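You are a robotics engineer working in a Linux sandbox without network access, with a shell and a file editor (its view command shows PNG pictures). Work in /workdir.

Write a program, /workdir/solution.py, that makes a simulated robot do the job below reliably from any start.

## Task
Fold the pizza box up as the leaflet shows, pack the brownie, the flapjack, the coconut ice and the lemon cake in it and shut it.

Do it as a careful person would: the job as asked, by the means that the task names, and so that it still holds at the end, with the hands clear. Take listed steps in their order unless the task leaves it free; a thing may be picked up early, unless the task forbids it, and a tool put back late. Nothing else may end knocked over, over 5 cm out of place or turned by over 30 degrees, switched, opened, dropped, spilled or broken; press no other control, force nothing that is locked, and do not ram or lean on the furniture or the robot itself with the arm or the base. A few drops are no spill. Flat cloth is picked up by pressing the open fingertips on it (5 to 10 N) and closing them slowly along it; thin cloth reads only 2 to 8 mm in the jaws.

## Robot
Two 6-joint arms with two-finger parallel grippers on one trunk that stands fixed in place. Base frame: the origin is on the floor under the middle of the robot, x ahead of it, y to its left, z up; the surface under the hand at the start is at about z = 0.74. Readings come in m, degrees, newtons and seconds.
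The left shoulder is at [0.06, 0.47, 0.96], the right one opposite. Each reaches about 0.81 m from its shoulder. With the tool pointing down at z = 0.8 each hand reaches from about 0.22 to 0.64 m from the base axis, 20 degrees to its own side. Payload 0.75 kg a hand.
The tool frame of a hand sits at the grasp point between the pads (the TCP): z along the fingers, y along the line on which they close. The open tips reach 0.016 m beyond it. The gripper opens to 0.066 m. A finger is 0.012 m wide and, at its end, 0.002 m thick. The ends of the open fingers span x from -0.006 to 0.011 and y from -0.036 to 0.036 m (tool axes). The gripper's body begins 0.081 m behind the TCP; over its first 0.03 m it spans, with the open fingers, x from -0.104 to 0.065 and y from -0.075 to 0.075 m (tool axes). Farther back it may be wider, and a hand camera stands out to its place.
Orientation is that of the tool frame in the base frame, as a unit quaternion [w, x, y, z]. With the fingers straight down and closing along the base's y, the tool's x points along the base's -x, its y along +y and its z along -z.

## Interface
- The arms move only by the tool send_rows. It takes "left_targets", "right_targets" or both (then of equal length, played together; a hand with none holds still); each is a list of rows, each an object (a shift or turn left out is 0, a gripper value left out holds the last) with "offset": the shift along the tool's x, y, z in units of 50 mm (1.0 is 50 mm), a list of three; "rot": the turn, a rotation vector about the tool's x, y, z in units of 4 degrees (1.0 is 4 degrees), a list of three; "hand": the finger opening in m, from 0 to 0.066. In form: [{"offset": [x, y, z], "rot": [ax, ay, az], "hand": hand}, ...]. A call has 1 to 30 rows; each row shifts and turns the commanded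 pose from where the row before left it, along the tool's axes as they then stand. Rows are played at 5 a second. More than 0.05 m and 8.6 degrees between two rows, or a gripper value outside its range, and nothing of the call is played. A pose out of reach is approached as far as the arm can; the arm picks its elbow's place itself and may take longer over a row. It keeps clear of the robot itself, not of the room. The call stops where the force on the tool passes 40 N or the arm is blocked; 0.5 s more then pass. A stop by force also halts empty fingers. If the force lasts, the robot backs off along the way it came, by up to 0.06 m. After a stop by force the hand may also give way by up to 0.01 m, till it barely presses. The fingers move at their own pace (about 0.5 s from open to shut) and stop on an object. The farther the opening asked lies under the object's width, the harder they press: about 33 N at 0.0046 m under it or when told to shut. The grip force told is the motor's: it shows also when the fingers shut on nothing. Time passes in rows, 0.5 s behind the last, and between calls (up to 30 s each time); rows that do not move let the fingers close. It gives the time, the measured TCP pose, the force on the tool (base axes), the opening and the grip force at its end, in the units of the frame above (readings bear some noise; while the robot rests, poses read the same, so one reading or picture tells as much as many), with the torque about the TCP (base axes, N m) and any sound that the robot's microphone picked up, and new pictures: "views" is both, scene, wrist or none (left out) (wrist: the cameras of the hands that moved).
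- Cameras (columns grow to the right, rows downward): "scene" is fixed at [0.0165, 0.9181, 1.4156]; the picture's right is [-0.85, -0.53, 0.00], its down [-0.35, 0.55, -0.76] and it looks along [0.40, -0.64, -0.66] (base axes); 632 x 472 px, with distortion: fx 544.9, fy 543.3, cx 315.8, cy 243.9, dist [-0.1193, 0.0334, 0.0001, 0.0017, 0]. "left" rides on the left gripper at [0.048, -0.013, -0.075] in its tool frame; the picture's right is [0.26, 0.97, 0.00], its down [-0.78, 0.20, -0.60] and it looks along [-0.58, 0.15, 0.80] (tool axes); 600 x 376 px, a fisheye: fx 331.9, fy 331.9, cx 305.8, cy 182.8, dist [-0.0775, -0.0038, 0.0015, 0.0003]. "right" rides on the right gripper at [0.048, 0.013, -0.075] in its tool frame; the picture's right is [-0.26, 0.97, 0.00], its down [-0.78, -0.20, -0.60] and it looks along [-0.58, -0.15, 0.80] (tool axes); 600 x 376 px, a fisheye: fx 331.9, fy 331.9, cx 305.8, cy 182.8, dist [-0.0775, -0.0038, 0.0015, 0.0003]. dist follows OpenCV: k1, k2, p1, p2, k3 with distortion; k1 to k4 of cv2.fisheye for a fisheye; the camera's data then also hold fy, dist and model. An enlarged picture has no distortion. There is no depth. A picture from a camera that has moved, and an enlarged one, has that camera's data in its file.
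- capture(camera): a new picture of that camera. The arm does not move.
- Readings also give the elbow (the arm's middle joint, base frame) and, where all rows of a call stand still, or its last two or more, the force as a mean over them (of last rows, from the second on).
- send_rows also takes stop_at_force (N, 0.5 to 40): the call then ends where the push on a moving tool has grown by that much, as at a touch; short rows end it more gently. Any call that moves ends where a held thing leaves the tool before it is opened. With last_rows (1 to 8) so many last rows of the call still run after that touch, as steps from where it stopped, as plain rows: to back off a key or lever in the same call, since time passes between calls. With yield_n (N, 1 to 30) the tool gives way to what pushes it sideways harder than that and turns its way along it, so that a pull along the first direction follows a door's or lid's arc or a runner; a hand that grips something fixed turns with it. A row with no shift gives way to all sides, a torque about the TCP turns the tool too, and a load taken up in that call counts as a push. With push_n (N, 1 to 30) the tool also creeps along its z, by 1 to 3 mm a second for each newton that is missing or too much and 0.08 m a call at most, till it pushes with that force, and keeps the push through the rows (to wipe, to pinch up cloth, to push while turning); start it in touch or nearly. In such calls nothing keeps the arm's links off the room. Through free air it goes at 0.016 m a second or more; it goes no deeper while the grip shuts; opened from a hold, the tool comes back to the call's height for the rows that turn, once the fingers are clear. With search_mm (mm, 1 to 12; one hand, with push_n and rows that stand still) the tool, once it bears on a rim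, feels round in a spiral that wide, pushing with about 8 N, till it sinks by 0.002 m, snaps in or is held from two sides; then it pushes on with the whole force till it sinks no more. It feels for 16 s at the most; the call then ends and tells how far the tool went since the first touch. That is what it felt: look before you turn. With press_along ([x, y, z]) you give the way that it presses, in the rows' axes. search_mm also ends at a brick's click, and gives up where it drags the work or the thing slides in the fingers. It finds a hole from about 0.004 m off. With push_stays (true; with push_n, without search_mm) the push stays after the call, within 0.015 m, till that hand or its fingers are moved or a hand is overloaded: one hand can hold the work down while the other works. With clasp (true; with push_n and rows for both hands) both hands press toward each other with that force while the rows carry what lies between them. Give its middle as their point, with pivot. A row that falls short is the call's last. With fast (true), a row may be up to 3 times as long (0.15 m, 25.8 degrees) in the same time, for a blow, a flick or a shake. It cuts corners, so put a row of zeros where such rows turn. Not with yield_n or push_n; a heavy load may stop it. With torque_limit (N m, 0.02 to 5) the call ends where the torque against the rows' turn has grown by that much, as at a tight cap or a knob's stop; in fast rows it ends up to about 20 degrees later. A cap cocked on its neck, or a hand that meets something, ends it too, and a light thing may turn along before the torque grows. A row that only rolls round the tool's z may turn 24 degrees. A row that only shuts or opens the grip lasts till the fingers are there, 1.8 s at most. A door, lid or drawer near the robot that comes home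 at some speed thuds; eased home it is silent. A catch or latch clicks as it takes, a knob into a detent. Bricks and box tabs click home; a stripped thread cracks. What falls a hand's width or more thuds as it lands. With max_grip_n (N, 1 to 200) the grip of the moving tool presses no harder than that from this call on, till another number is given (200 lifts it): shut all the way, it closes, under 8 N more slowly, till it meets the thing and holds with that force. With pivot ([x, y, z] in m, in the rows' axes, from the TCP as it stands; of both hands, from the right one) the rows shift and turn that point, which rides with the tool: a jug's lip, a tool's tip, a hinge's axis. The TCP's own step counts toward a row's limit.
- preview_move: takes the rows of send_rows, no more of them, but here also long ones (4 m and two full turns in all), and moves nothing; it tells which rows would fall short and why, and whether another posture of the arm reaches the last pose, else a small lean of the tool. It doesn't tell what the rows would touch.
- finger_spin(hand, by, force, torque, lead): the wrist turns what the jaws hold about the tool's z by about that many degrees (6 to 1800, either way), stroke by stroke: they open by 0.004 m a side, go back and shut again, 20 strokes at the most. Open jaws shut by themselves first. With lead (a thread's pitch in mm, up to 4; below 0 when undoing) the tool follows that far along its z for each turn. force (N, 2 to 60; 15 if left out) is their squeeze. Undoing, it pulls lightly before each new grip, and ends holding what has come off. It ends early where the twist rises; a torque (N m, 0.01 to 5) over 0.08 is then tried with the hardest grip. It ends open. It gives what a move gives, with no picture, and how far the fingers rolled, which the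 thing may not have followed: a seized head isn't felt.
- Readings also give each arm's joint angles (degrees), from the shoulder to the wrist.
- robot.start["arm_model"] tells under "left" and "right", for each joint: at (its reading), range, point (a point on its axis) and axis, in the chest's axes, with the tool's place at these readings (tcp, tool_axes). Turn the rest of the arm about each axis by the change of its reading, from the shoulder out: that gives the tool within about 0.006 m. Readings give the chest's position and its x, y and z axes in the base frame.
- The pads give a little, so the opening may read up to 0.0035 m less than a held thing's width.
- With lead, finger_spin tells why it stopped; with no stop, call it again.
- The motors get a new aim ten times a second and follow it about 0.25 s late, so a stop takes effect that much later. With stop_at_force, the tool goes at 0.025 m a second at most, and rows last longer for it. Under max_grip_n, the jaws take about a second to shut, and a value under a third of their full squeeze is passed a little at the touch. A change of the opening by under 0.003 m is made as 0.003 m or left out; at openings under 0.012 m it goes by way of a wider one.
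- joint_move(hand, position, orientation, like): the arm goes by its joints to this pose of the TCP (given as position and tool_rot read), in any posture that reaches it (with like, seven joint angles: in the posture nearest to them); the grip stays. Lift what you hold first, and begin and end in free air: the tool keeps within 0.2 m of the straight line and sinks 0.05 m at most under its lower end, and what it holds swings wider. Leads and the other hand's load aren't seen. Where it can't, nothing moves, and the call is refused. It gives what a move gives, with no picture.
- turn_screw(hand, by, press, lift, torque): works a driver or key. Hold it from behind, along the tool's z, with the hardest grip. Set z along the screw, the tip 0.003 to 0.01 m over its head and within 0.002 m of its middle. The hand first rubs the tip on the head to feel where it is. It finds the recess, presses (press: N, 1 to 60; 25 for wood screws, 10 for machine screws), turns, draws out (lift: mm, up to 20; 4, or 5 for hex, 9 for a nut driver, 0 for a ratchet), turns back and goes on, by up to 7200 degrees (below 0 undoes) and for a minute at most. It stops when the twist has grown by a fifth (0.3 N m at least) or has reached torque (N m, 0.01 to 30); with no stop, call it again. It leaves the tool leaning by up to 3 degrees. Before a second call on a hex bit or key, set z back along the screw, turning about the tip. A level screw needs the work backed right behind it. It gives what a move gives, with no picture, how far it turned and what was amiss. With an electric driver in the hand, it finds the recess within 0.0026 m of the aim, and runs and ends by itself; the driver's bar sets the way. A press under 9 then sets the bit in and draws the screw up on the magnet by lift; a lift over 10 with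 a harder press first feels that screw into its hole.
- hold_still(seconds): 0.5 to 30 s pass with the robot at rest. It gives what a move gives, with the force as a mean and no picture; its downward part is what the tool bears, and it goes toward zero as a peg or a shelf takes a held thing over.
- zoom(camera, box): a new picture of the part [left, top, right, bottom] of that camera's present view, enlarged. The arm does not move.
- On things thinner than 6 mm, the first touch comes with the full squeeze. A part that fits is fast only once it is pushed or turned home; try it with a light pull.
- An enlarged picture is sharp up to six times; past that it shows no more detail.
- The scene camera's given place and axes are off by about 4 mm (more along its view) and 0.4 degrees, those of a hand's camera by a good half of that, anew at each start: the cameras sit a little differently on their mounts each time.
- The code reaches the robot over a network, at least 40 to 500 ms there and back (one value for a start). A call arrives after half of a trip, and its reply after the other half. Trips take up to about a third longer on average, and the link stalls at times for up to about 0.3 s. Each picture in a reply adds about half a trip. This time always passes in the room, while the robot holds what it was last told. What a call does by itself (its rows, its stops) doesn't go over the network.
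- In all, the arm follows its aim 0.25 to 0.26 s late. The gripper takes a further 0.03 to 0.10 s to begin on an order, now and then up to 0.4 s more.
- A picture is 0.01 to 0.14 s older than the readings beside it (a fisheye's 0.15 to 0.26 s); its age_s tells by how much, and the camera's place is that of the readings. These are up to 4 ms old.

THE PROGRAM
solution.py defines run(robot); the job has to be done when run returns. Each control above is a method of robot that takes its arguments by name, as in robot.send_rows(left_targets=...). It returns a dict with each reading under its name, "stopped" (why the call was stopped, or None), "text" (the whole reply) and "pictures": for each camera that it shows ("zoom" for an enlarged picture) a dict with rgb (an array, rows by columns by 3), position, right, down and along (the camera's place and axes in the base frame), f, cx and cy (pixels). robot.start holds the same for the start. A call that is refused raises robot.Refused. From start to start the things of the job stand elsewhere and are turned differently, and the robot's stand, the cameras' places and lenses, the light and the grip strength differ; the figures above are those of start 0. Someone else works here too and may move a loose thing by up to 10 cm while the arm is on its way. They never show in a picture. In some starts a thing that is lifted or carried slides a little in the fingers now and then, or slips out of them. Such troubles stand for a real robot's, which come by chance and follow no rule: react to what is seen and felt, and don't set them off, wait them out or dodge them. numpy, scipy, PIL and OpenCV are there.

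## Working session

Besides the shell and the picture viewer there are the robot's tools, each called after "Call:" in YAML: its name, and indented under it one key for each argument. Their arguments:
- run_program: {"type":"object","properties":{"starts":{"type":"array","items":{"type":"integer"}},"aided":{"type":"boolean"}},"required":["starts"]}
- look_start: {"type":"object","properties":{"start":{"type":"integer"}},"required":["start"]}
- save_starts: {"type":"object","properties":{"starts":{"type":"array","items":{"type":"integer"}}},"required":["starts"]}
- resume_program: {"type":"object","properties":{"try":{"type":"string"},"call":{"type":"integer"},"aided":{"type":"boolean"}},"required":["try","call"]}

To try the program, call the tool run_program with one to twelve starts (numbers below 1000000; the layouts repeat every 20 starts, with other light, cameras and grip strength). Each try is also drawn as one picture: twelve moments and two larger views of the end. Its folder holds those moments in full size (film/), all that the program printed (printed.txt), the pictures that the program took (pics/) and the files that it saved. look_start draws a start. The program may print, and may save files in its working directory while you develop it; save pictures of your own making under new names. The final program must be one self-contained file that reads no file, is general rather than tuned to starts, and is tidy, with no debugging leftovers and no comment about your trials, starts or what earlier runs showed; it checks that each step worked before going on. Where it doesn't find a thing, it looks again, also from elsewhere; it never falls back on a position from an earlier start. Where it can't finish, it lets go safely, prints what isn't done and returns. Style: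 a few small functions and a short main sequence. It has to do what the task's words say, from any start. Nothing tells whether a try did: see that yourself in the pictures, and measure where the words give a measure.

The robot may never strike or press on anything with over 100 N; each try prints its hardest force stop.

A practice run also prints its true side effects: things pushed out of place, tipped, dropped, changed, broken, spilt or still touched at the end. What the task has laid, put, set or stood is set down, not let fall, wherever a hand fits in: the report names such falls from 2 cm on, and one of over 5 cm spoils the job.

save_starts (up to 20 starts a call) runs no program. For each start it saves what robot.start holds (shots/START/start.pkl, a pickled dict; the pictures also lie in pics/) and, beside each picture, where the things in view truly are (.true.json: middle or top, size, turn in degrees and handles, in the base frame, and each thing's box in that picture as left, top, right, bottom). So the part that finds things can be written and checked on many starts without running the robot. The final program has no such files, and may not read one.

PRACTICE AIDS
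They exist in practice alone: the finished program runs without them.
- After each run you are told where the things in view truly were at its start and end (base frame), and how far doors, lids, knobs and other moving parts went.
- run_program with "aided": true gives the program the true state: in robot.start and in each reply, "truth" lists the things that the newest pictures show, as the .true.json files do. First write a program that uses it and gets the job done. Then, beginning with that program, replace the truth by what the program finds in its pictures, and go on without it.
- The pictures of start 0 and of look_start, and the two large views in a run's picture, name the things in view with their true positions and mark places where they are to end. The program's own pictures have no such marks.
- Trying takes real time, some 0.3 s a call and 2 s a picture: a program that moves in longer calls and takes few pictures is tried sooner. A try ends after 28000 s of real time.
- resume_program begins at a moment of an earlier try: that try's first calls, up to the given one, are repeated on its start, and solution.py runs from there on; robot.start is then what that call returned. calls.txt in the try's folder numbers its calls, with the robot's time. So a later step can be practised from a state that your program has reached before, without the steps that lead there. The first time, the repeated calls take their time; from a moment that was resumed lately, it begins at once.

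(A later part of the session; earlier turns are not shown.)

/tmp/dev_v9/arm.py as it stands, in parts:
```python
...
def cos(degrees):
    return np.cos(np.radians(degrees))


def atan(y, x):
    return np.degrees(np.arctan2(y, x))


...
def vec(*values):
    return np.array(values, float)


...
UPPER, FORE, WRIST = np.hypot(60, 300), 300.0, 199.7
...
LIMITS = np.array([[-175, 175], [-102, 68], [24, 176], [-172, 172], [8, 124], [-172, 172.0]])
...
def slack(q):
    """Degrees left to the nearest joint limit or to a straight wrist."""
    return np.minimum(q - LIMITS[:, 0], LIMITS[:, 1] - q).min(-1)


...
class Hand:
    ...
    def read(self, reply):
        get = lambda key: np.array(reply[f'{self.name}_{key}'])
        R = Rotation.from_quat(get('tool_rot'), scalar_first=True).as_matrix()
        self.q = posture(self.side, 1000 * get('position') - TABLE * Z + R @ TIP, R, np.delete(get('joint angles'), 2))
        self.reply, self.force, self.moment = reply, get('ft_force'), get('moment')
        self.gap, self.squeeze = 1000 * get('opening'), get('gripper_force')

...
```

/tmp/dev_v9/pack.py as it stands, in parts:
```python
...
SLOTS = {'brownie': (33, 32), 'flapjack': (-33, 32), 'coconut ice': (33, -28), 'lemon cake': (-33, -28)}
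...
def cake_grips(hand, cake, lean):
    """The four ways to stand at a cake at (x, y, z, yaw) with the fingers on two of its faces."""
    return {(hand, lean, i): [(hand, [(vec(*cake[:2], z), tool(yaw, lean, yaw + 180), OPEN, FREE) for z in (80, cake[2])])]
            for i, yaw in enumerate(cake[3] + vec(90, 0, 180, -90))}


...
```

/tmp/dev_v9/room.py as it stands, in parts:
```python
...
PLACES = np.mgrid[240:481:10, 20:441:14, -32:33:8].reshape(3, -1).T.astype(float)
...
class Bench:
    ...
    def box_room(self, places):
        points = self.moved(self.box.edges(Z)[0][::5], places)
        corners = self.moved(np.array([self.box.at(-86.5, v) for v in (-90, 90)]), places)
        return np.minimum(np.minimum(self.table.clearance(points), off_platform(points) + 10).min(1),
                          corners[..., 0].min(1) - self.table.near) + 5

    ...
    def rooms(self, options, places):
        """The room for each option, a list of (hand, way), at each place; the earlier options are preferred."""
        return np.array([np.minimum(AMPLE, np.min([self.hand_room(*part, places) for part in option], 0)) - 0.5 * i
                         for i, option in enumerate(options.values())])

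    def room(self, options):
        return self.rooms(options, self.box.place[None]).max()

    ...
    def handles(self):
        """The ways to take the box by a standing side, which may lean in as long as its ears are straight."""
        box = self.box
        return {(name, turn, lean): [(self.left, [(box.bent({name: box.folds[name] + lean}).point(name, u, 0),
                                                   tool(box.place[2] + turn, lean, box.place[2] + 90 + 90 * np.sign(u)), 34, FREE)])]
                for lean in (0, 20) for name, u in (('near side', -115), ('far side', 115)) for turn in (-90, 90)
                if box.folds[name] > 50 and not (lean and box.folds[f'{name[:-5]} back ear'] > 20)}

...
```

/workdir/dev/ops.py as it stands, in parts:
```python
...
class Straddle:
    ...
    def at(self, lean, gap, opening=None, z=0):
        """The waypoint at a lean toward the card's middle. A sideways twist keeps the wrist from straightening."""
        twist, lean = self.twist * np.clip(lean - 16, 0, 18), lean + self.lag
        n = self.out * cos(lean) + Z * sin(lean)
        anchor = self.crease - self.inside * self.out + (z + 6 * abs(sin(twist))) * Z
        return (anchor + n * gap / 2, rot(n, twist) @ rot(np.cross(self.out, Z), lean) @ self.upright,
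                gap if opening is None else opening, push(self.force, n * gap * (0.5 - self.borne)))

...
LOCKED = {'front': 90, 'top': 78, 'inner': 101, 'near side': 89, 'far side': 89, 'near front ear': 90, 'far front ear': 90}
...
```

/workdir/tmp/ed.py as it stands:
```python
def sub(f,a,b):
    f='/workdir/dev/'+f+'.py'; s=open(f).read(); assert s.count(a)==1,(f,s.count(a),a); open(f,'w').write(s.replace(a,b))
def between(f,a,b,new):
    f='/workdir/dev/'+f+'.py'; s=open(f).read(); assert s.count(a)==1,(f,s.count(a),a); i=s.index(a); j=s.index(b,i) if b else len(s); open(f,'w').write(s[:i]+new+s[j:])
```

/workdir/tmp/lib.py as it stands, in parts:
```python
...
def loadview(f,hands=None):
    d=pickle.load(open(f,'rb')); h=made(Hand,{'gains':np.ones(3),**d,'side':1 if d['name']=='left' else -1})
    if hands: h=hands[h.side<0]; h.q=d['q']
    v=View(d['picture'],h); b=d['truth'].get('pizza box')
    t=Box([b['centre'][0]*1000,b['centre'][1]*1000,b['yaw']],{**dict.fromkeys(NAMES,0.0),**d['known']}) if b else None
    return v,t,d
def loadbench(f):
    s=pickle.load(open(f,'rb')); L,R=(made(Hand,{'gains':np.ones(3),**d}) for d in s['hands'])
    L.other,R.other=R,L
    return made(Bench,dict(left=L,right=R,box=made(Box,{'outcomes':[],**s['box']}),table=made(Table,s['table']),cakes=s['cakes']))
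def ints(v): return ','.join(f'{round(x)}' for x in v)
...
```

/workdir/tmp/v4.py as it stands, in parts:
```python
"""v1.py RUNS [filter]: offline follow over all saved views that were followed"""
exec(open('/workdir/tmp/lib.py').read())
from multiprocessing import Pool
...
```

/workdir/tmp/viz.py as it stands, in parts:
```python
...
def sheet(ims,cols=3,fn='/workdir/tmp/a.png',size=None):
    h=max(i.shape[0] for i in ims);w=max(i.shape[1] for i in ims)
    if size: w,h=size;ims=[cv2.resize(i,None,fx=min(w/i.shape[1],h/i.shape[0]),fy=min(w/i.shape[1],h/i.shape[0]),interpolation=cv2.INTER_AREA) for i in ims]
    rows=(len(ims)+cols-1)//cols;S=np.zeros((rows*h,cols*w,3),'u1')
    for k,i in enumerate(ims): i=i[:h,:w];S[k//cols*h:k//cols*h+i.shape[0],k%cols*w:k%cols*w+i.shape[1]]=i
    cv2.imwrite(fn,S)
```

```bash
cd /workdir; cat dev/cal.py dev/cake.py; tail -22 runs/069_start103/log.txt | cut -c1-200; grep -c . runs/069_start103/log.txt
```

```text
# ------------------------------------------------------------------ calibration
# Viewpoints: x and y from the box's middle, z, then yaw, lean and the direction of the lean.
SURVEY = {'left': [(-100, 110, 170, 0, 0, 0), (-40, 220, 130, -90, 0, 0), (-10, 320, 150, -120, 20, 90),
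                   (-50, 100, 120, -90, 35, 0), (20, 100, 120, -90, 35, 180), (-50, 0, 130, 0, 30, 90),
                   (-50, 40, 130, 90, 10, 90), (-50, 200, 140, 90, 30, 90), (-80, 260, 140, 0, 25, -90)],
          'right': [(-80, -250, 200, 60, 10, -110), (-40, -260, 130, 90, 0, 0), (-80, -170, 130, 0, 30, -90),
                    (-50, -150, 130, -90, 40, -110), (0, -220, 150, 130, 20, 180), (-120, -220, 140, 45, 20, 0)]}
LEAFLET_SLOPE = 0.36


def look_from(hand, box, p, R):
    """Look from p or near it: within reach, and no farther out than the blank shows the table to be clear."""
    points = p + hull(OPEN) @ R.T
    p[0] = max(240, p[0] - max(0, np.max(points[:, 0] - LEAFLET_SLOPE * points[:, 2]) - max(450, box.place[0] + 100)))
    spots = np.linspace(p, vec(min(p[0], 330), 380 * hand.side, p[2]), 20)
    hand.travel(spots[np.minimum(slack(posture(hand.side, spots, R)), 6).argmax()], R, OPEN)
    return hand.look().balance()


def sighting(view, box):
    """The camera's pose in the box frame, measured in one picture of the flat blank, with its covariance."""
    _, nudge, covariance, support = view.fit(box, (0.01, 0.01), (20, 5), {})
    pivot, R = view.eye + view.axes @ vec(0, 30, 100) + nudge[:3], rot(nudge[3:]) @ view.axes
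    noise = covariance[3:9, 3:9] + np.diag(np.repeat([0.9, 0.2], 3) ** 2)
    B = box.axes()
    return view, (pivot - box.at(0, 0)) @ B, B.T @ R, np.linalg.inv(np.linalg.cholesky(noise)), support


def adjust(hands, box, sightings):
    """Find the joint offsets, camera mounts and box place that explain the sightings; returns their misfits."""
    def misfits(x):
        B, errors = rot(Z, x[2]), []
        for view, pivot, R, whiten, _ in sightings:
            eye, axes = view.hand.camera(view.q, *x[3:].reshape(2, 2, 6)[hands.index(view.hand)])
            shift = B @ pivot + vec(*x[:2], 0) - eye - axes @ vec(0, 30, 100)
            errors.append(whiten @ np.r_[shift, rotvec(B @ R @ axes.T)])
        return np.reshape(errors, (-1, 6))

    sd = np.tile(np.repeat([2.5, 2.5, 0.3], (6, 3, 3)), 2)
    x = np.r_[box.place, np.ravel([(hand.offsets, hand.mount_error) for hand in hands])]
    x = least_squares(lambda x: np.r_[misfits(x).ravel(), x[3:] / sd], x, loss='soft_l1', f_scale=2, ftol=1e-4).x
    box.place = x[:3]
    for hand, (offsets, mount_error) in zip(hands, x[3:].reshape(2, 2, 6)):
        hand.offsets, hand.mount_error = offsets, mount_error
    return norm(misfits(x))


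def calibrate(hands):
    """Find the flat blank and use it as a target for both arms and their cameras; returns it and the pictures."""
    for y in (240, 140, 340):
        for hand in hands:
            hand.offsets, hand.mount_error = np.zeros(6), np.zeros(6)
        hands[0].travel(vec(270, y, 260), tool(0), OPEN)
        views, sightings = [hands[0].look().balance()], []
        box = views[0].search(Box((350, 200, 0)), 200, 45)
        for hand in hands:
            for x, y, z, *attitude in SURVEY[hand.name]:
                views.append(look_from(hand, box, box.at(0, 0) + (x, y, z), tool(*attitude)))
                best = max((sighting(views[-1], seen) for seen in (box, views[-1].search(box, 50, 9))), key=lambda s: s[-1])
                sightings += [best] * int(best[-1] > 40)
                misfits = adjust(hands, box, sightings)
            hand.park()
        if np.sum(misfits < 6) >= 13:
            return box, views
    raise Trouble('the flat box is not to be seen clearly')


# ------------------------------------------------------------------ seeing the cakes
CAKE, THICK, SLAB = 48, 22, 8
# name: least hue, greatest hue, least chroma, and how far down from its top the cake has that colour
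COLOURS = {'brownie': (10, 52, 0.17, THICK), 'flapjack': (52, 74, 0.47, THICK),
           'coconut ice': (-35, 5, 0.09, THICK / 2), 'lemon cake': (76, 115, 0.08, THICK)}


def cake_evidence(view, name):
    """1 where the picture has the cake's colour, -1 where it has another, 0 where it is dark or burnt out."""
    red, green, blue = np.moveaxis(np.log(view.rgb + 8), 2, 0)
    hue, chroma = atan(green - blue, red - green), np.hypot(green - blue, red - green)
    low, high, least, _ = COLOURS[name]
    clear = view.picture['rgb'].min(2) < 250
    return np.where((low < hue) & (hue < high) & (chroma > least), 1.0, -1.0 * (view.rgb[..., 1] > 90)) * clear


def find_cake(views, name, middle, reach, base=SLAB):
    """The best square of the cake's colour within reach of `middle`: (x, y, height of its middle, yaw), and its match."""
    cell = 1 + (reach > 100)
    steps = np.arange(-reach - 40, reach + 40.1, cell)
    grid = np.stack(np.meshgrid(middle[0] + steps, middle[1] + steps, [base + THICK], indexing='ij'), -1)[:, :, 0]
    total, count = 0, 0.2
    for view in views:
        evidence, weight = cake_evidence(view, name), (view.eye[2] / norm(grid - view.eye)) ** 4
        seen = np.mean([view.sample(evidence, view.project(grid - depth * Z)) for depth in (0, COLOURS[name][3])], 0)
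        total, count = total + weight * seen, count + weight * (seen != 0)
    patch, best = np.mgrid[-40:41:cell, -40:41:cell, :1][..., 0].T.swapaxes(0, 1), (-np.inf,)
    for yaw in np.arange(0, 90, 1.5 * cell):
        out = abs(patch @ rot(Z, yaw)).max(2) - CAKE / 2
        inside, around = np.clip(0.5 - out / cell, 0, 1), np.clip(0.5 - (out - 5) / cell, 0, 1)
        kernel = 0.7 * inside / inside.sum() - 0.3 * (around - inside) / (around - inside).sum()
        match = cv2.filter2D(total / count, -1, kernel, borderType=cv2.BORDER_CONSTANT)
        best = max(best, (match.max(), *grid.reshape(-1, 3)[match.argmax(), :2], base + THICK / 2, yaw))
    return vec(*best[1:]), best[0]


def find_cakes(views):
    """The four cakes, sought round the one that shows best, and the second worst of their matches."""
    surest = max((find_cake(views, name, (430, -150), 260) for name in list(COLOURS)[:3]), key=lambda found: found[1])[0]
    found = {name: find_cake(views, name, surest, 130) for name in COLOURS}
    return {name: cake for name, (cake, _) in found.items()}, sorted(match for _, match in found.values())[1]


r#46 @433,148,130 e1,0,-2 F-3,-4,1 M-4,2 a-1,1 g66.0/0
r#49 @459,6,150 e1,1,2 F1,2,-2 M5,1 a4,-1 g66.0/0
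r#50 @459,6,150 e1,1,2 F1,1,-1 M5,-1 a4,-1 g66.0/0
r#52 @354,-42,140 e-1,-1,0 F2,2,0 M3,-6 a-4,2 g66.0/0
r#53 @354,-42,140 e-1,-2,0 F0,0,-1 M0,-4 a-6,5 g66.0/0
r#55 @280,-410,210 e0,2,2 F2,0,0 M6,3 a0,-4 g66.0/0
l#56 @270,140,260 e2,2,1 F-2,2,-2 M3,1 a-2,0 g66.0/0
l#57 @270,140,260 e2,1,2 F-1,3,-2 M-6,0 a-2,-1 g66.0/0
l#59 @240,420,170 e0,-1,0 F1,0,1 M-2,1 a0,-2 g66.0/0
l#60 @240,420,170 e-1,-1,-1 F1,-1,0 M2,5 a0,-2 g66.0/0
l#62 @240,530,130 e1,-1,0 F0,-1,2 M-3,4 a2,2 g66.0/0
l#63 @240,530,130 e1,-1,0 F2,-1,1 M-6,1 a2,2 g66.0/0
l#65 @240,525,150 e0,1,-2 F-1,-2,0 M7,-3 a2,0 g66.0/0
l#66 @240,525,150 e1,0,-1 F-1,-1,0 M3,0 a1,-2 g66.0/0
l#68 @240,410,120 e0,0,0 F-2,1,0 M-4,-1 a0,-2 g66.0/0
l#69 @240,410,120 e0,0,0 F-2,0,0 M-4,-6 a0,-2 g66.0/0
  REACH 71 ["w 11 (row 11: the arm would meet the robot's body; short by 0.009 m and 6.0 degrees)"]
  STOPPED the left arm was held up
l#72 @243,431,121 e0,0,0 F-1,0,-1 M1,-1 a-1,-1 g66.0/0
  cal   [0. 0. 0. 0. 0. 0.] [0. 0. 0. 0. 0. 0.]
TROUBLE Stopped('the left arm was held up') 
l#73 @280,410,270 e-1,0,1 F-1,0,-1 M2,-4 a1,1 g66.0/0
53
```

```bash
cd /workdir; S=shut_lid ./sum.sh 101 108 114 111 106 100 | cut -c1-700; awk '/--- pack/{f=1} f' runs/069_start109/log.txt | cut -c1-160 | head -30
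```

```text
#100
 shut_lid: B=91 lid=67 MOVED brownie [0.337, 0.079, 0.754] [0.337, 0.093, 0.754] -178.0 0 MOVED flapjack [0.267, 0.081, 0.754] [0.268, 0.094, 0.754] -88.0 0 MOVED coconut ice [0.336, 0.024, 0.754] [0.337, 0.037, 0.754] -88.0 0 MOVED lemon cake [0.272, 0.015, 0.754] [0.274, 0.027, 0.754] -179.0 0 MOVED brownie [0.337, 0.093, 0.754] [0.338, 0.079, 0.754] -179.0 0 MOVED flapjack [0.268, 0.094, 0.754] [0.269, 0.08, 0.754] -88.0 0 MOVED coconut ice [0.337, 0.038, 0.754] [0.338, 0.023, 0.754] -88.0 0 MOVED lemon cake [0.274, 0.027, 0.754] [0.274, 0.013, 0.754] -179.0 0 lid=94(-6) fl=86(-23) FS=90 fb=92(-10) e3,6,1 T=76(-69) B=88(-21) lid=94(-45) e-1,6,0 nb=91(+7) @1023
#101
 shut_lid: B=91 lid=69 fl=52 lid=94(-8) fl=86(-23) nb=90(+5) fb=90(+9) e-4,6,0 I=102(+18) lid=94(-24) fl=86(-29) e-2,6,-1 lid=94(-11) e-3,7,-1 fl=86(-15) e-1,6,-1 fl=85(-24) lid=94(-20) lid=94(-9) TROUBLE Trouble('the lid is not shut')
#106
 shut_lid: B=91 lid=67 fl=50 lid=94(-7) fl=86(-25) nb=90(+14) fb=90(+6) e0,8,-1 F=90(-11) T=76(+20) nf=90(-9) e1,6,-1 @1034
#108
 shut_lid: B=91 lid=67 MOVED brownie [0.367, 0.058, 0.754] [0.368, 0.072, 0.754] 90.0 0 MOVED flapjack [0.301, 0.057, 0.754] [0.302, 0.071, 0.754] 90.0 0 MOVED coconut ice [0.368, -0.002, 0.754] [0.369, 0.011, 0.754] 90.0 0 MOVED lemon cake [0.303, -0.002, 0.754] [0.304, 0.011, 0.754] -180.0 0 MOVED brownie [0.368, 0.072, 0.754] [0.368, 0.059, 0.754] 90.0 0 lid=94(+4) fl=84(-52) nb=90(+4) fb=90(+8) e2,10,-1 F=90(-17) I=106(+13) B=88(-25) lid=94(-33) ff=90(-16) e-2,7,0 B=88(+8) lid=94(-15) fl=84(-23) e2,9,-1 fl=84(-11) lid=94(-9) fl=84(-23) e-4,8,0 T=74(+13) e-2,7,0 F=90(-11) TROUBLE Trouble('the lid is not shut')
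#111
 shut_lid: B=91 lid=68 lid=93(-7) fl=86(-24) UNSEEN961(41,33) lid=93(-25) e-2,9,1 F=90(-12) lid=93(-12) fl=86(-14) e1,8,1 @1021
#114
 shut_lid: e8,-4,-1 B=91 lid=66(+4) MOVED brownie [0.343, 0.105, 0.754] [0.346, 0.123, 0.754] -8.0 0 MOVED flapjack [0.278, 0.11, 0.754] [0.281, 0.127, 0.754] -7.0 0 MOVED coconut ice [0.336, 0.044, 0.754] [0.34, 0.061, 0.754] -7.0 0 MOVED lemon cake [0.27, 0.049, 0.754] [0.274, 0.064, 0.754] -97.0 0 lid=94(-8) fl=84(-22) nb=90(+12) fb=90(+9) I=103(+12) lid=94(-30) fl=84(-28) lid=94(-11) F=90(-9) T=77(+9) lid=94(-45) e0,5,0 lid=94(-12) TROUBLE Trouble('the lid is not shut')
--- pack
l#873 @363,245,216 e-3,3,0 F-2,1,-1 M-1,-1 a-2,2 g66.0/0
l#874 @363,245,216 e-3,3,0 F-2,2,0 M-4,0 a-1,1 g66.0/0
  seen 875 [355,184,-2] e6,0,0 n134,0 F=90 T=77 I=102 B=38 fl=51 NS=88 nw=86 nf=90 nb=97 FS=89 fw=86 ff=90 fb=97
  carry 320,20,-8
l#876 @449,181,216 e-1,1,-1 F-4,2,0 M-2,0 a-1,3 g34.1/0
l#877 @449,181,80 e-1,2,0 F0,0,1 M1,4 a0,2 g34.1/0
l#878 @449,181,30 e0,3,0 F0,0,1 M0,1 a2,2 g34.1/0
l#879 @449,181,30 e-1,2,-1 F1,-1,2 M24,8 a0,2 g1.9/26 [356,184,-2]
l#880 @407,8,30 e0,3,-1 F-3,6,3 M-20,8 a2,2 g1.9/26 [315,21,-8]
l#881 @407,8,30 e0,3,-1 F1,1,0 M-2,3 a3,1 g22.0/0 [315,20,-8]
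l#882 @407,8,80 e-1,3,-1 F0,0,-2 M-1,-2 a-1,1 g22.0/0
l#883 @406,11,79 e-1,3,-1 F5,-6,-1 M7,-1 a-1,2 g22.0/0
l#884 @406,11,79 e0,2,-3 F2,-3,1 M1,-2 a-6,1 g49.9/0
l#885 @406,11,130 e1,3,-1 F1,0,-1 M-4,1 a0,2 g49.9/0
TROUBLE Trouble('the brownie is not in the box') 
```

```bash
cd /workdir; cat tmp/plan.py | head -60; awk '/--- pack/{f=1} f' runs/069_start112/log.txt | cut -c1-140 | tail -42 | head -24;  awk '/--- pack/{f=1} f' runs/069_start104/log.txt | cut -c1-140 | tail -32 | head -20
```

```text
from lib import *
def stages(b):
    box=b.box; F=box.folds; L,R=b.left,b.right
    yield 'FS',lambda:straddles(b,'far side')
    F['far side']=78
    yield 'NS',lambda:straddles(b,'near side')
    F['near side']=78
    for name in EARS:
        su,sv=np.sign(PANELS[name][1]); ang=163 if sv>0 else 142
        yield SH[name],lambda:{0:[(R,pin_way(box,-62*su*(sv<0),-184,3)),(L,[ear_point(box,name,0,78,36)]+[ear_point(box,name,f) for f in np.linspace(0,ang,9)])]}
        F[name]=90
    yield 'I',lambda:straddles(b,'inner')
    F['inner']=80
    yield 'F',lambda:straddles(b,'front')
    F['front']=50
    yield 'lock',lambda:{0:[(R,press_way(box)+hold_way(box)),(L,[roll_point(box,*v) for v in (((-105, 90), 54, 6), ((-76, 65), 52, 18), ((-82, 19), 11, 0))])]}
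    F.update({'front':90,'top':79,'inner':100,'near side':89,'far side':89})
    for n in ('far wing','near wing','flap'):
        yield SH[n],lambda:straddles(b,n)
        F[n]=84 if 'wing' in n else 55
    yield 'raise',lambda:{0:[(R, pin_way(box, -86.5, -50, 53)), (L, [lift_point(box, angle) for angle in (0, 30, 60, 85, 106)])]}
    F['back']=38
    yield 'shut',lambda:{0:[(L, push_way(box, (20, 60, 100, 130, 159)) + backstop_way(box)),(R, [tuck_point(box, 161, 212, 30, 60, 0, 18), tuck_point(box, 161, 198, 30, 0, 0, 16), tuck_point(box, 161, 165, 32), tuck_point(box, 180, 210, 20)])]}
if __name__=='__main__':
  for n in map(int,sys.argv[1:]):
    b=loadbench(sorted(glob.glob(f'/workdir/runs/*_start{n}/ck_survey.pkl'))[-1]); b.stops=0
    out=f'#{n} '
    b.carry=lambda way,place: setattr(b.box,'place',place.copy())
    for name,o in stages(b):
        moved=b.arrange(o()); moved=b.arrange(o()) or moved
        best=np.minimum(b.rooms(o(),PLACES).max(0),b.box_room(PLACES)).max()
        out+=f' {name}'+(f'[{ints(b.box.place)}]' if moved else '')+f'{b.room(o()):.0f}'+(f'/{best:.0f}' if b.room(o())<5 else '')
    print(out,flush=True)
r#898 @328,-169,19 e-2,-2,-1 F0,-1,2 M-4,-1 a-2,1 g43.6/5
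r#899 @328,-169,19 e-3,-1,-1 F2,0,3 M1,2 a-2,1 g42.4/3
r#900 @255,134,78 e-3,1,-4 F-2,-6,0 M-3,-4 a-4,-2 g42.4/3
r#901 @255,134,78 e3,-1,-3 F0,-1,0 M3,-2 a-5,-2 g42.4/2
r#902 @255,134,78 e2,0,5 F-1,-5,-1 M5,1 a-4,-2 g42.4/3
r#903 @255,134,78 e-1,1,1 F2,7,-2 M-4,1 a-4,-4 g42.4/3
  MOVED flapjack [0.251, 0.137, 0.819] [0.25, 0.136, 0.754] 98.0 0
r#904 @255,134,15 e-2,-1,-1 F-1,-2,1 M-6,-3 a-8,0 g42.4/2
r#905 @255,134,15 e-3,-3,-5 F-2,-6,1 M5,-4 a-13,2 g56.4/0
r#906 @255,134,44 e-1,3,5 F4,7,-1 M-2,4 a3,-5 g56.4/0
r#907 @255,134,84 e-1,4,19 F0,-2,0 M1,1 a11,-6 g65.6/0
r#908 @255,134,84 e-1,4,19 F0,-1,0 M-1,2 a11,-6 g65.6/0
  cake flap seen 909 253,136,14,9 e3,0,1
  STOPPED the right arm cannot reach far enough
r#909 @255,134,84 e-1,4,19 F0,-1,0 M-1,2 a11,-6 g65.6/0
  STOPPED the right arm cannot reach far enough
r#909 @255,134,84 e-1,4,19 F0,-1,0 M-1,2 a11,-6 g65.6/0
  STOPPED the right arm cannot reach far enough
r#909 @255,134,84 e-1,4,19 F0,-1,0 M-1,2 a11,-6 g65.6/0
  STOPPED the right arm cannot reach far enough
r#909 @255,134,84 e-1,4,19 F0,-1,0 M-1,2 a11,-6 g65.6/0
  STOPPED the right arm cannot reach far enough
r#909 @255,134,84 e-1,4,19 F0,-1,0 M-1,2 a11,-6 g65.6/0
  STOPPED the right arm cannot reach far enough
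r#993 @604,-157,47 e-1,0,-1 F-4,-2,1 M3,-2 a0,1 g66.0/0
  STOPPED the right arm cannot reach far enough
r#993 @604,-157,47 e-1,0,-1 F-4,-2,1 M3,-2 a0,1 g66.0/0
r#994 @603,-157,46 e-1,-1,-3 F1,0,-1 M1,-3 a-3,4 g66.0/0
r#995 @603,-157,46 e-1,-1,-2 F0,1,-2 M-3,-2 a-3,4 g66.0/0
  STOPPED the right arm cannot reach far enough
r#995 @603,-157,46 e-1,-1,-2 F0,1,-2 M-3,-2 a-3,4 g66.0/0
r#996 @602,-159,43 e0,-1,0 F-5,-2,1 M1,-1 a0,-1 g66.0/0
r#997 @602,-159,43 e0,-1,1 F-6,-3,1 M3,-2 a0,-1 g66.0/0
  STOPPED the right arm cannot reach far enough
r#997 @602,-159,43 e0,-1,1 F-6,-3,1 M3,-2 a0,-1 g66.0/0
r#998 @602,-160,44 e0,0,0 F2,1,0 M5,3 a0,0 g66.0/0
r#999 @602,-160,44 e0,0,0 F3,1,-1 M3,2 a0,0 g66.0/0
  STOPPED the right arm cannot reach far enough
r#999 @602,-160,44 e0,0,0 F3,1,-1 M3,2 a0,0 g66.0/0
r#1000 @601,-160,44 e-2,-1,-4 F2,1,-2 M1,-2 a-3,3 g66.0/0
r#1001 @601,-160,44 e-2,-1,-4 F2,2,-2 M-1,-6 a-3,3 g66.0/0
  STOPPED the right arm cannot reach far enough
r#1001 @601,-160,44 e-2,-1,-4 F2,2,-2 M-1,-6 a-3,3 g66.0/0
r#1002 @600,-161,40 e-3,-2,-6 F-1,0,1 M3,-4 a-2,5 g66.0/0
```

```bash
cd /workdir/tmp; cat > e.py <<'E'
from ed import *
between('arm','def slack','def hull','''def slack(q):
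    """Degrees left to the nearest joint limit or to a straight wrist; 1.5 mm of reach left count as one."""
    reach = lambda elbow: (UPPER + FORE) * cos((elbow - atan(60, 300)) / 2)
    return np.minimum(np.minimum(q - LIMITS[:, 0], LIMITS[:, 1] - q).min(-1), (reach(LIMITS[2, 0]) - reach(q[..., 2])) / 1.5)


''')
E
python3 e.py; cat > p2.py <<'E'
from lib import *
import time
def latest(k):
    F=[f for f in sorted(glob.glob('/workdir/runs/06[6-9]_start*/ck_survey.pkl')+glob.glob('/workdir/runs/07*_start*/ck_survey.pkl')) if int(f.split('start')[1].split('/')[0])%20==k]
    return F[-1] if F else None
if __name__=='__main__':
  for n in range(20):
    f=latest(n)
    if not f: continue
    b=loadbench(f); b.stops=0; box=b.box; box.place=vec(350,184,0)
    box.folds.update(LOCKED); box.folds.update({'back':38,'flap':52,'near wing':87,'far wing':87,'near back ear':97,'far back ear':97})
    src=' '.join(name[:2]+':'+'/'.join(f'{max(b.room(cake_grips(h,c,l)) for l in (24,12,30)):.0f}' for h in (b.left,b.right)) for name,c in b.cakes.items())
    P=PLACES[PLACES[:,1]<240]; br=b.box_room(P); hr=b.rooms(b.handles(),P).max(0); ok=(br>0)&(hr>0); P=P[ok]; br=br[ok]
    out=''
    for s in SLOTS.values():
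        slot=np.r_[box.at(*s,14),box.place[2]]
        r=np.minimum(br,np.max([b.rooms(cake_grips(b.right,slot,l),P).max(0) for l in (24,30)],0)); out+=f' {s}:{r.max():.0f}[{ints(P[r.argmax()])}]'
    print(n,src,out,flush=True)
E
export OMP_NUM_THREADS=1; time python3 p2.py
```

```text
0 br:-18/10 fl:-18/10 co:-18/10 le:5/10  (33, 32):20[300,62,0] (-33, 32):20[310,62,0] (33, -28):20[300,62,0] (-33, -28):20[310,62,0]
1 br:-19/4 fl:7/10 co:-19/10 le:-19/10  (33, 32):20[280,20,0] (-33, 32):20[310,48,-32] (33, -28):20[280,20,0] (-33, -28):20[300,104,8]
2 br:4/10 fl:-19/10 co:-19/10 le:-19/10  (33, 32):20[280,62,0] (-33, 32):20[320,62,0] (33, -28):20[280,62,0] (-33, -28):20[320,62,0]
3 br:4/10 fl:-19/10 co:-19/10 le:-19/10  (33, 32):9[350,90,-8] (-33, 32):18[350,90,0] (33, -28):20[360,104,-8] (-33, -28):20[350,104,0]
4 br:-18/10 fl:-18/10 co:-18/10 le:-18/5  (33, 32):20[350,20,0] (-33, 32):20[350,20,0] (33, -28):20[350,20,0] (-33, -28):20[350,20,0]
5 br:-19/10 fl:-19/10 co:4/10 le:-2/10  (33, 32):19[330,76,-32] (-33, 32):20[320,76,8] (33, -28):20[300,90,0] (-33, -28):20[310,76,8]
6 br:4/10 fl:4/10 co:-19/10 le:-19/10  (33, 32):20[280,34,0] (-33, 32):20[310,48,0] (33, -28):20[280,34,0] (-33, -28):20[310,48,0]
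7 br:-18/10 fl:-18/10 co:-18/10 le:-18/5  (33, 32):20[280,20,0] (-33, 32):20[310,20,-32] (33, -28):20[280,20,0] (-33, -28):20[300,20,8]
8 br:-19/10 fl:-19/10 co:-19/10 le:-19/10  (33, 32):20[350,20,0] (-33, 32):20[350,20,0] (33, -28):20[350,20,0] (-33, -28):20[350,20,0]
9 br:-19/10 fl:-19/10 co:-19/10 le:-19/10  (33, 32):20[280,20,0] (-33, 32):20[310,20,-32] (33, -28):20[280,20,0] (-33, -28):20[300,20,8]
10 br:1/10 fl:-18/10 co:-18/10 le:-18/10  (33, 32):20[280,20,0] (-33, 32):20[310,20,-32] (33, -28):20[280,20,0] (-33, -28):20[300,20,8]
11 br:-19/10 fl:-19/10 co:-19/10 le:-19/10  (33, 32):20[280,20,0] (-33, 32):20[310,20,-32] (33, -28):20[280,20,0] (-33, -28):20[300,20,8]
12 br:9/10 fl:-1/10 co:9/10 le:4/10  (33, 32):11[270,118,0] (-33, 32):17[300,118,0] (33, -28):20[280,132,0] (-33, -28):20[300,118,8]
13 br:-18/10 fl:2/10 co:-18/10 le:-18/10  (33, 32):20[290,20,0] (-33, 32):20[310,20,-16] (33, -28):20[290,20,0] (-33, -28):20[300,20,8]
14 br:-19/3 fl:2/8 co:-19/10 le:-19/10  (33, 32):20[290,20,0] (-33, 32):20[310,20,-16] (33, -28):20[290,20,0] (-33, -28):20[300,20,8]
15 br:-18/10 fl:-4/10 co:9/10 le:9/10  (33, 32):17[280,104,-8] (-33, 32):14[300,118,8] (33, -28):20[280,118,0] (-33, -28):20[300,132,8]
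16 br:-18/10 fl:-18/10 co:-18/10 le:-18/10  (33, 32):20[280,20,0] (-33, 32):20[310,20,-32] (33, -28):20[280,20,0] (-33, -28):20[300,20,8]
17 br:-18/10 fl:-18/10 co:-18/10 le:-18/10  (33, 32):20[280,20,0] (-33, 32):20[310,20,-32] (33, -28):20[280,20,0] (-33, -28):20[300,20,8]
19 br:2/10 fl:-18/10 co:-18/10 le:-18/10  (33, 32):20[280,20,0] (-33, 32):20[310,20,-32] (33, -28):20[280,20,0] (-33, -28):20[310,62,8]
real	0m20.560s
user	0m19.923s
sys	0m0.475s
```

```bash
cd /workdir; cat > tmp/c1.py <<'E'
exec(open('/workdir/tmp/lib.py').read())
ims=[]
for a in sys.argv[2:]:
    n,c=a.split(':'); F=sorted(glob.glob(f'/workdir/runs/{sys.argv[1]}_start{n}/view*.pkl')); v,t,d=loadview(F[int(c)])
    im=np.clip(v.rgb,0,255)[...,::-1].astype('u1').copy(); cv2.putText(im,f'{a} {d["name"]} {np.round(d["gains"],2)}',(5,370),0,.7,(0,255,0),2); ims.append(im)
sheet(ims,4,size=(450,282))
E
python3 tmp/c1.py 069 118:10 118:12 118:16 118:17 103:0 103:10 103:11 103:12 103:13 103:14 103:15 103:16
```

```text
(no output)
```

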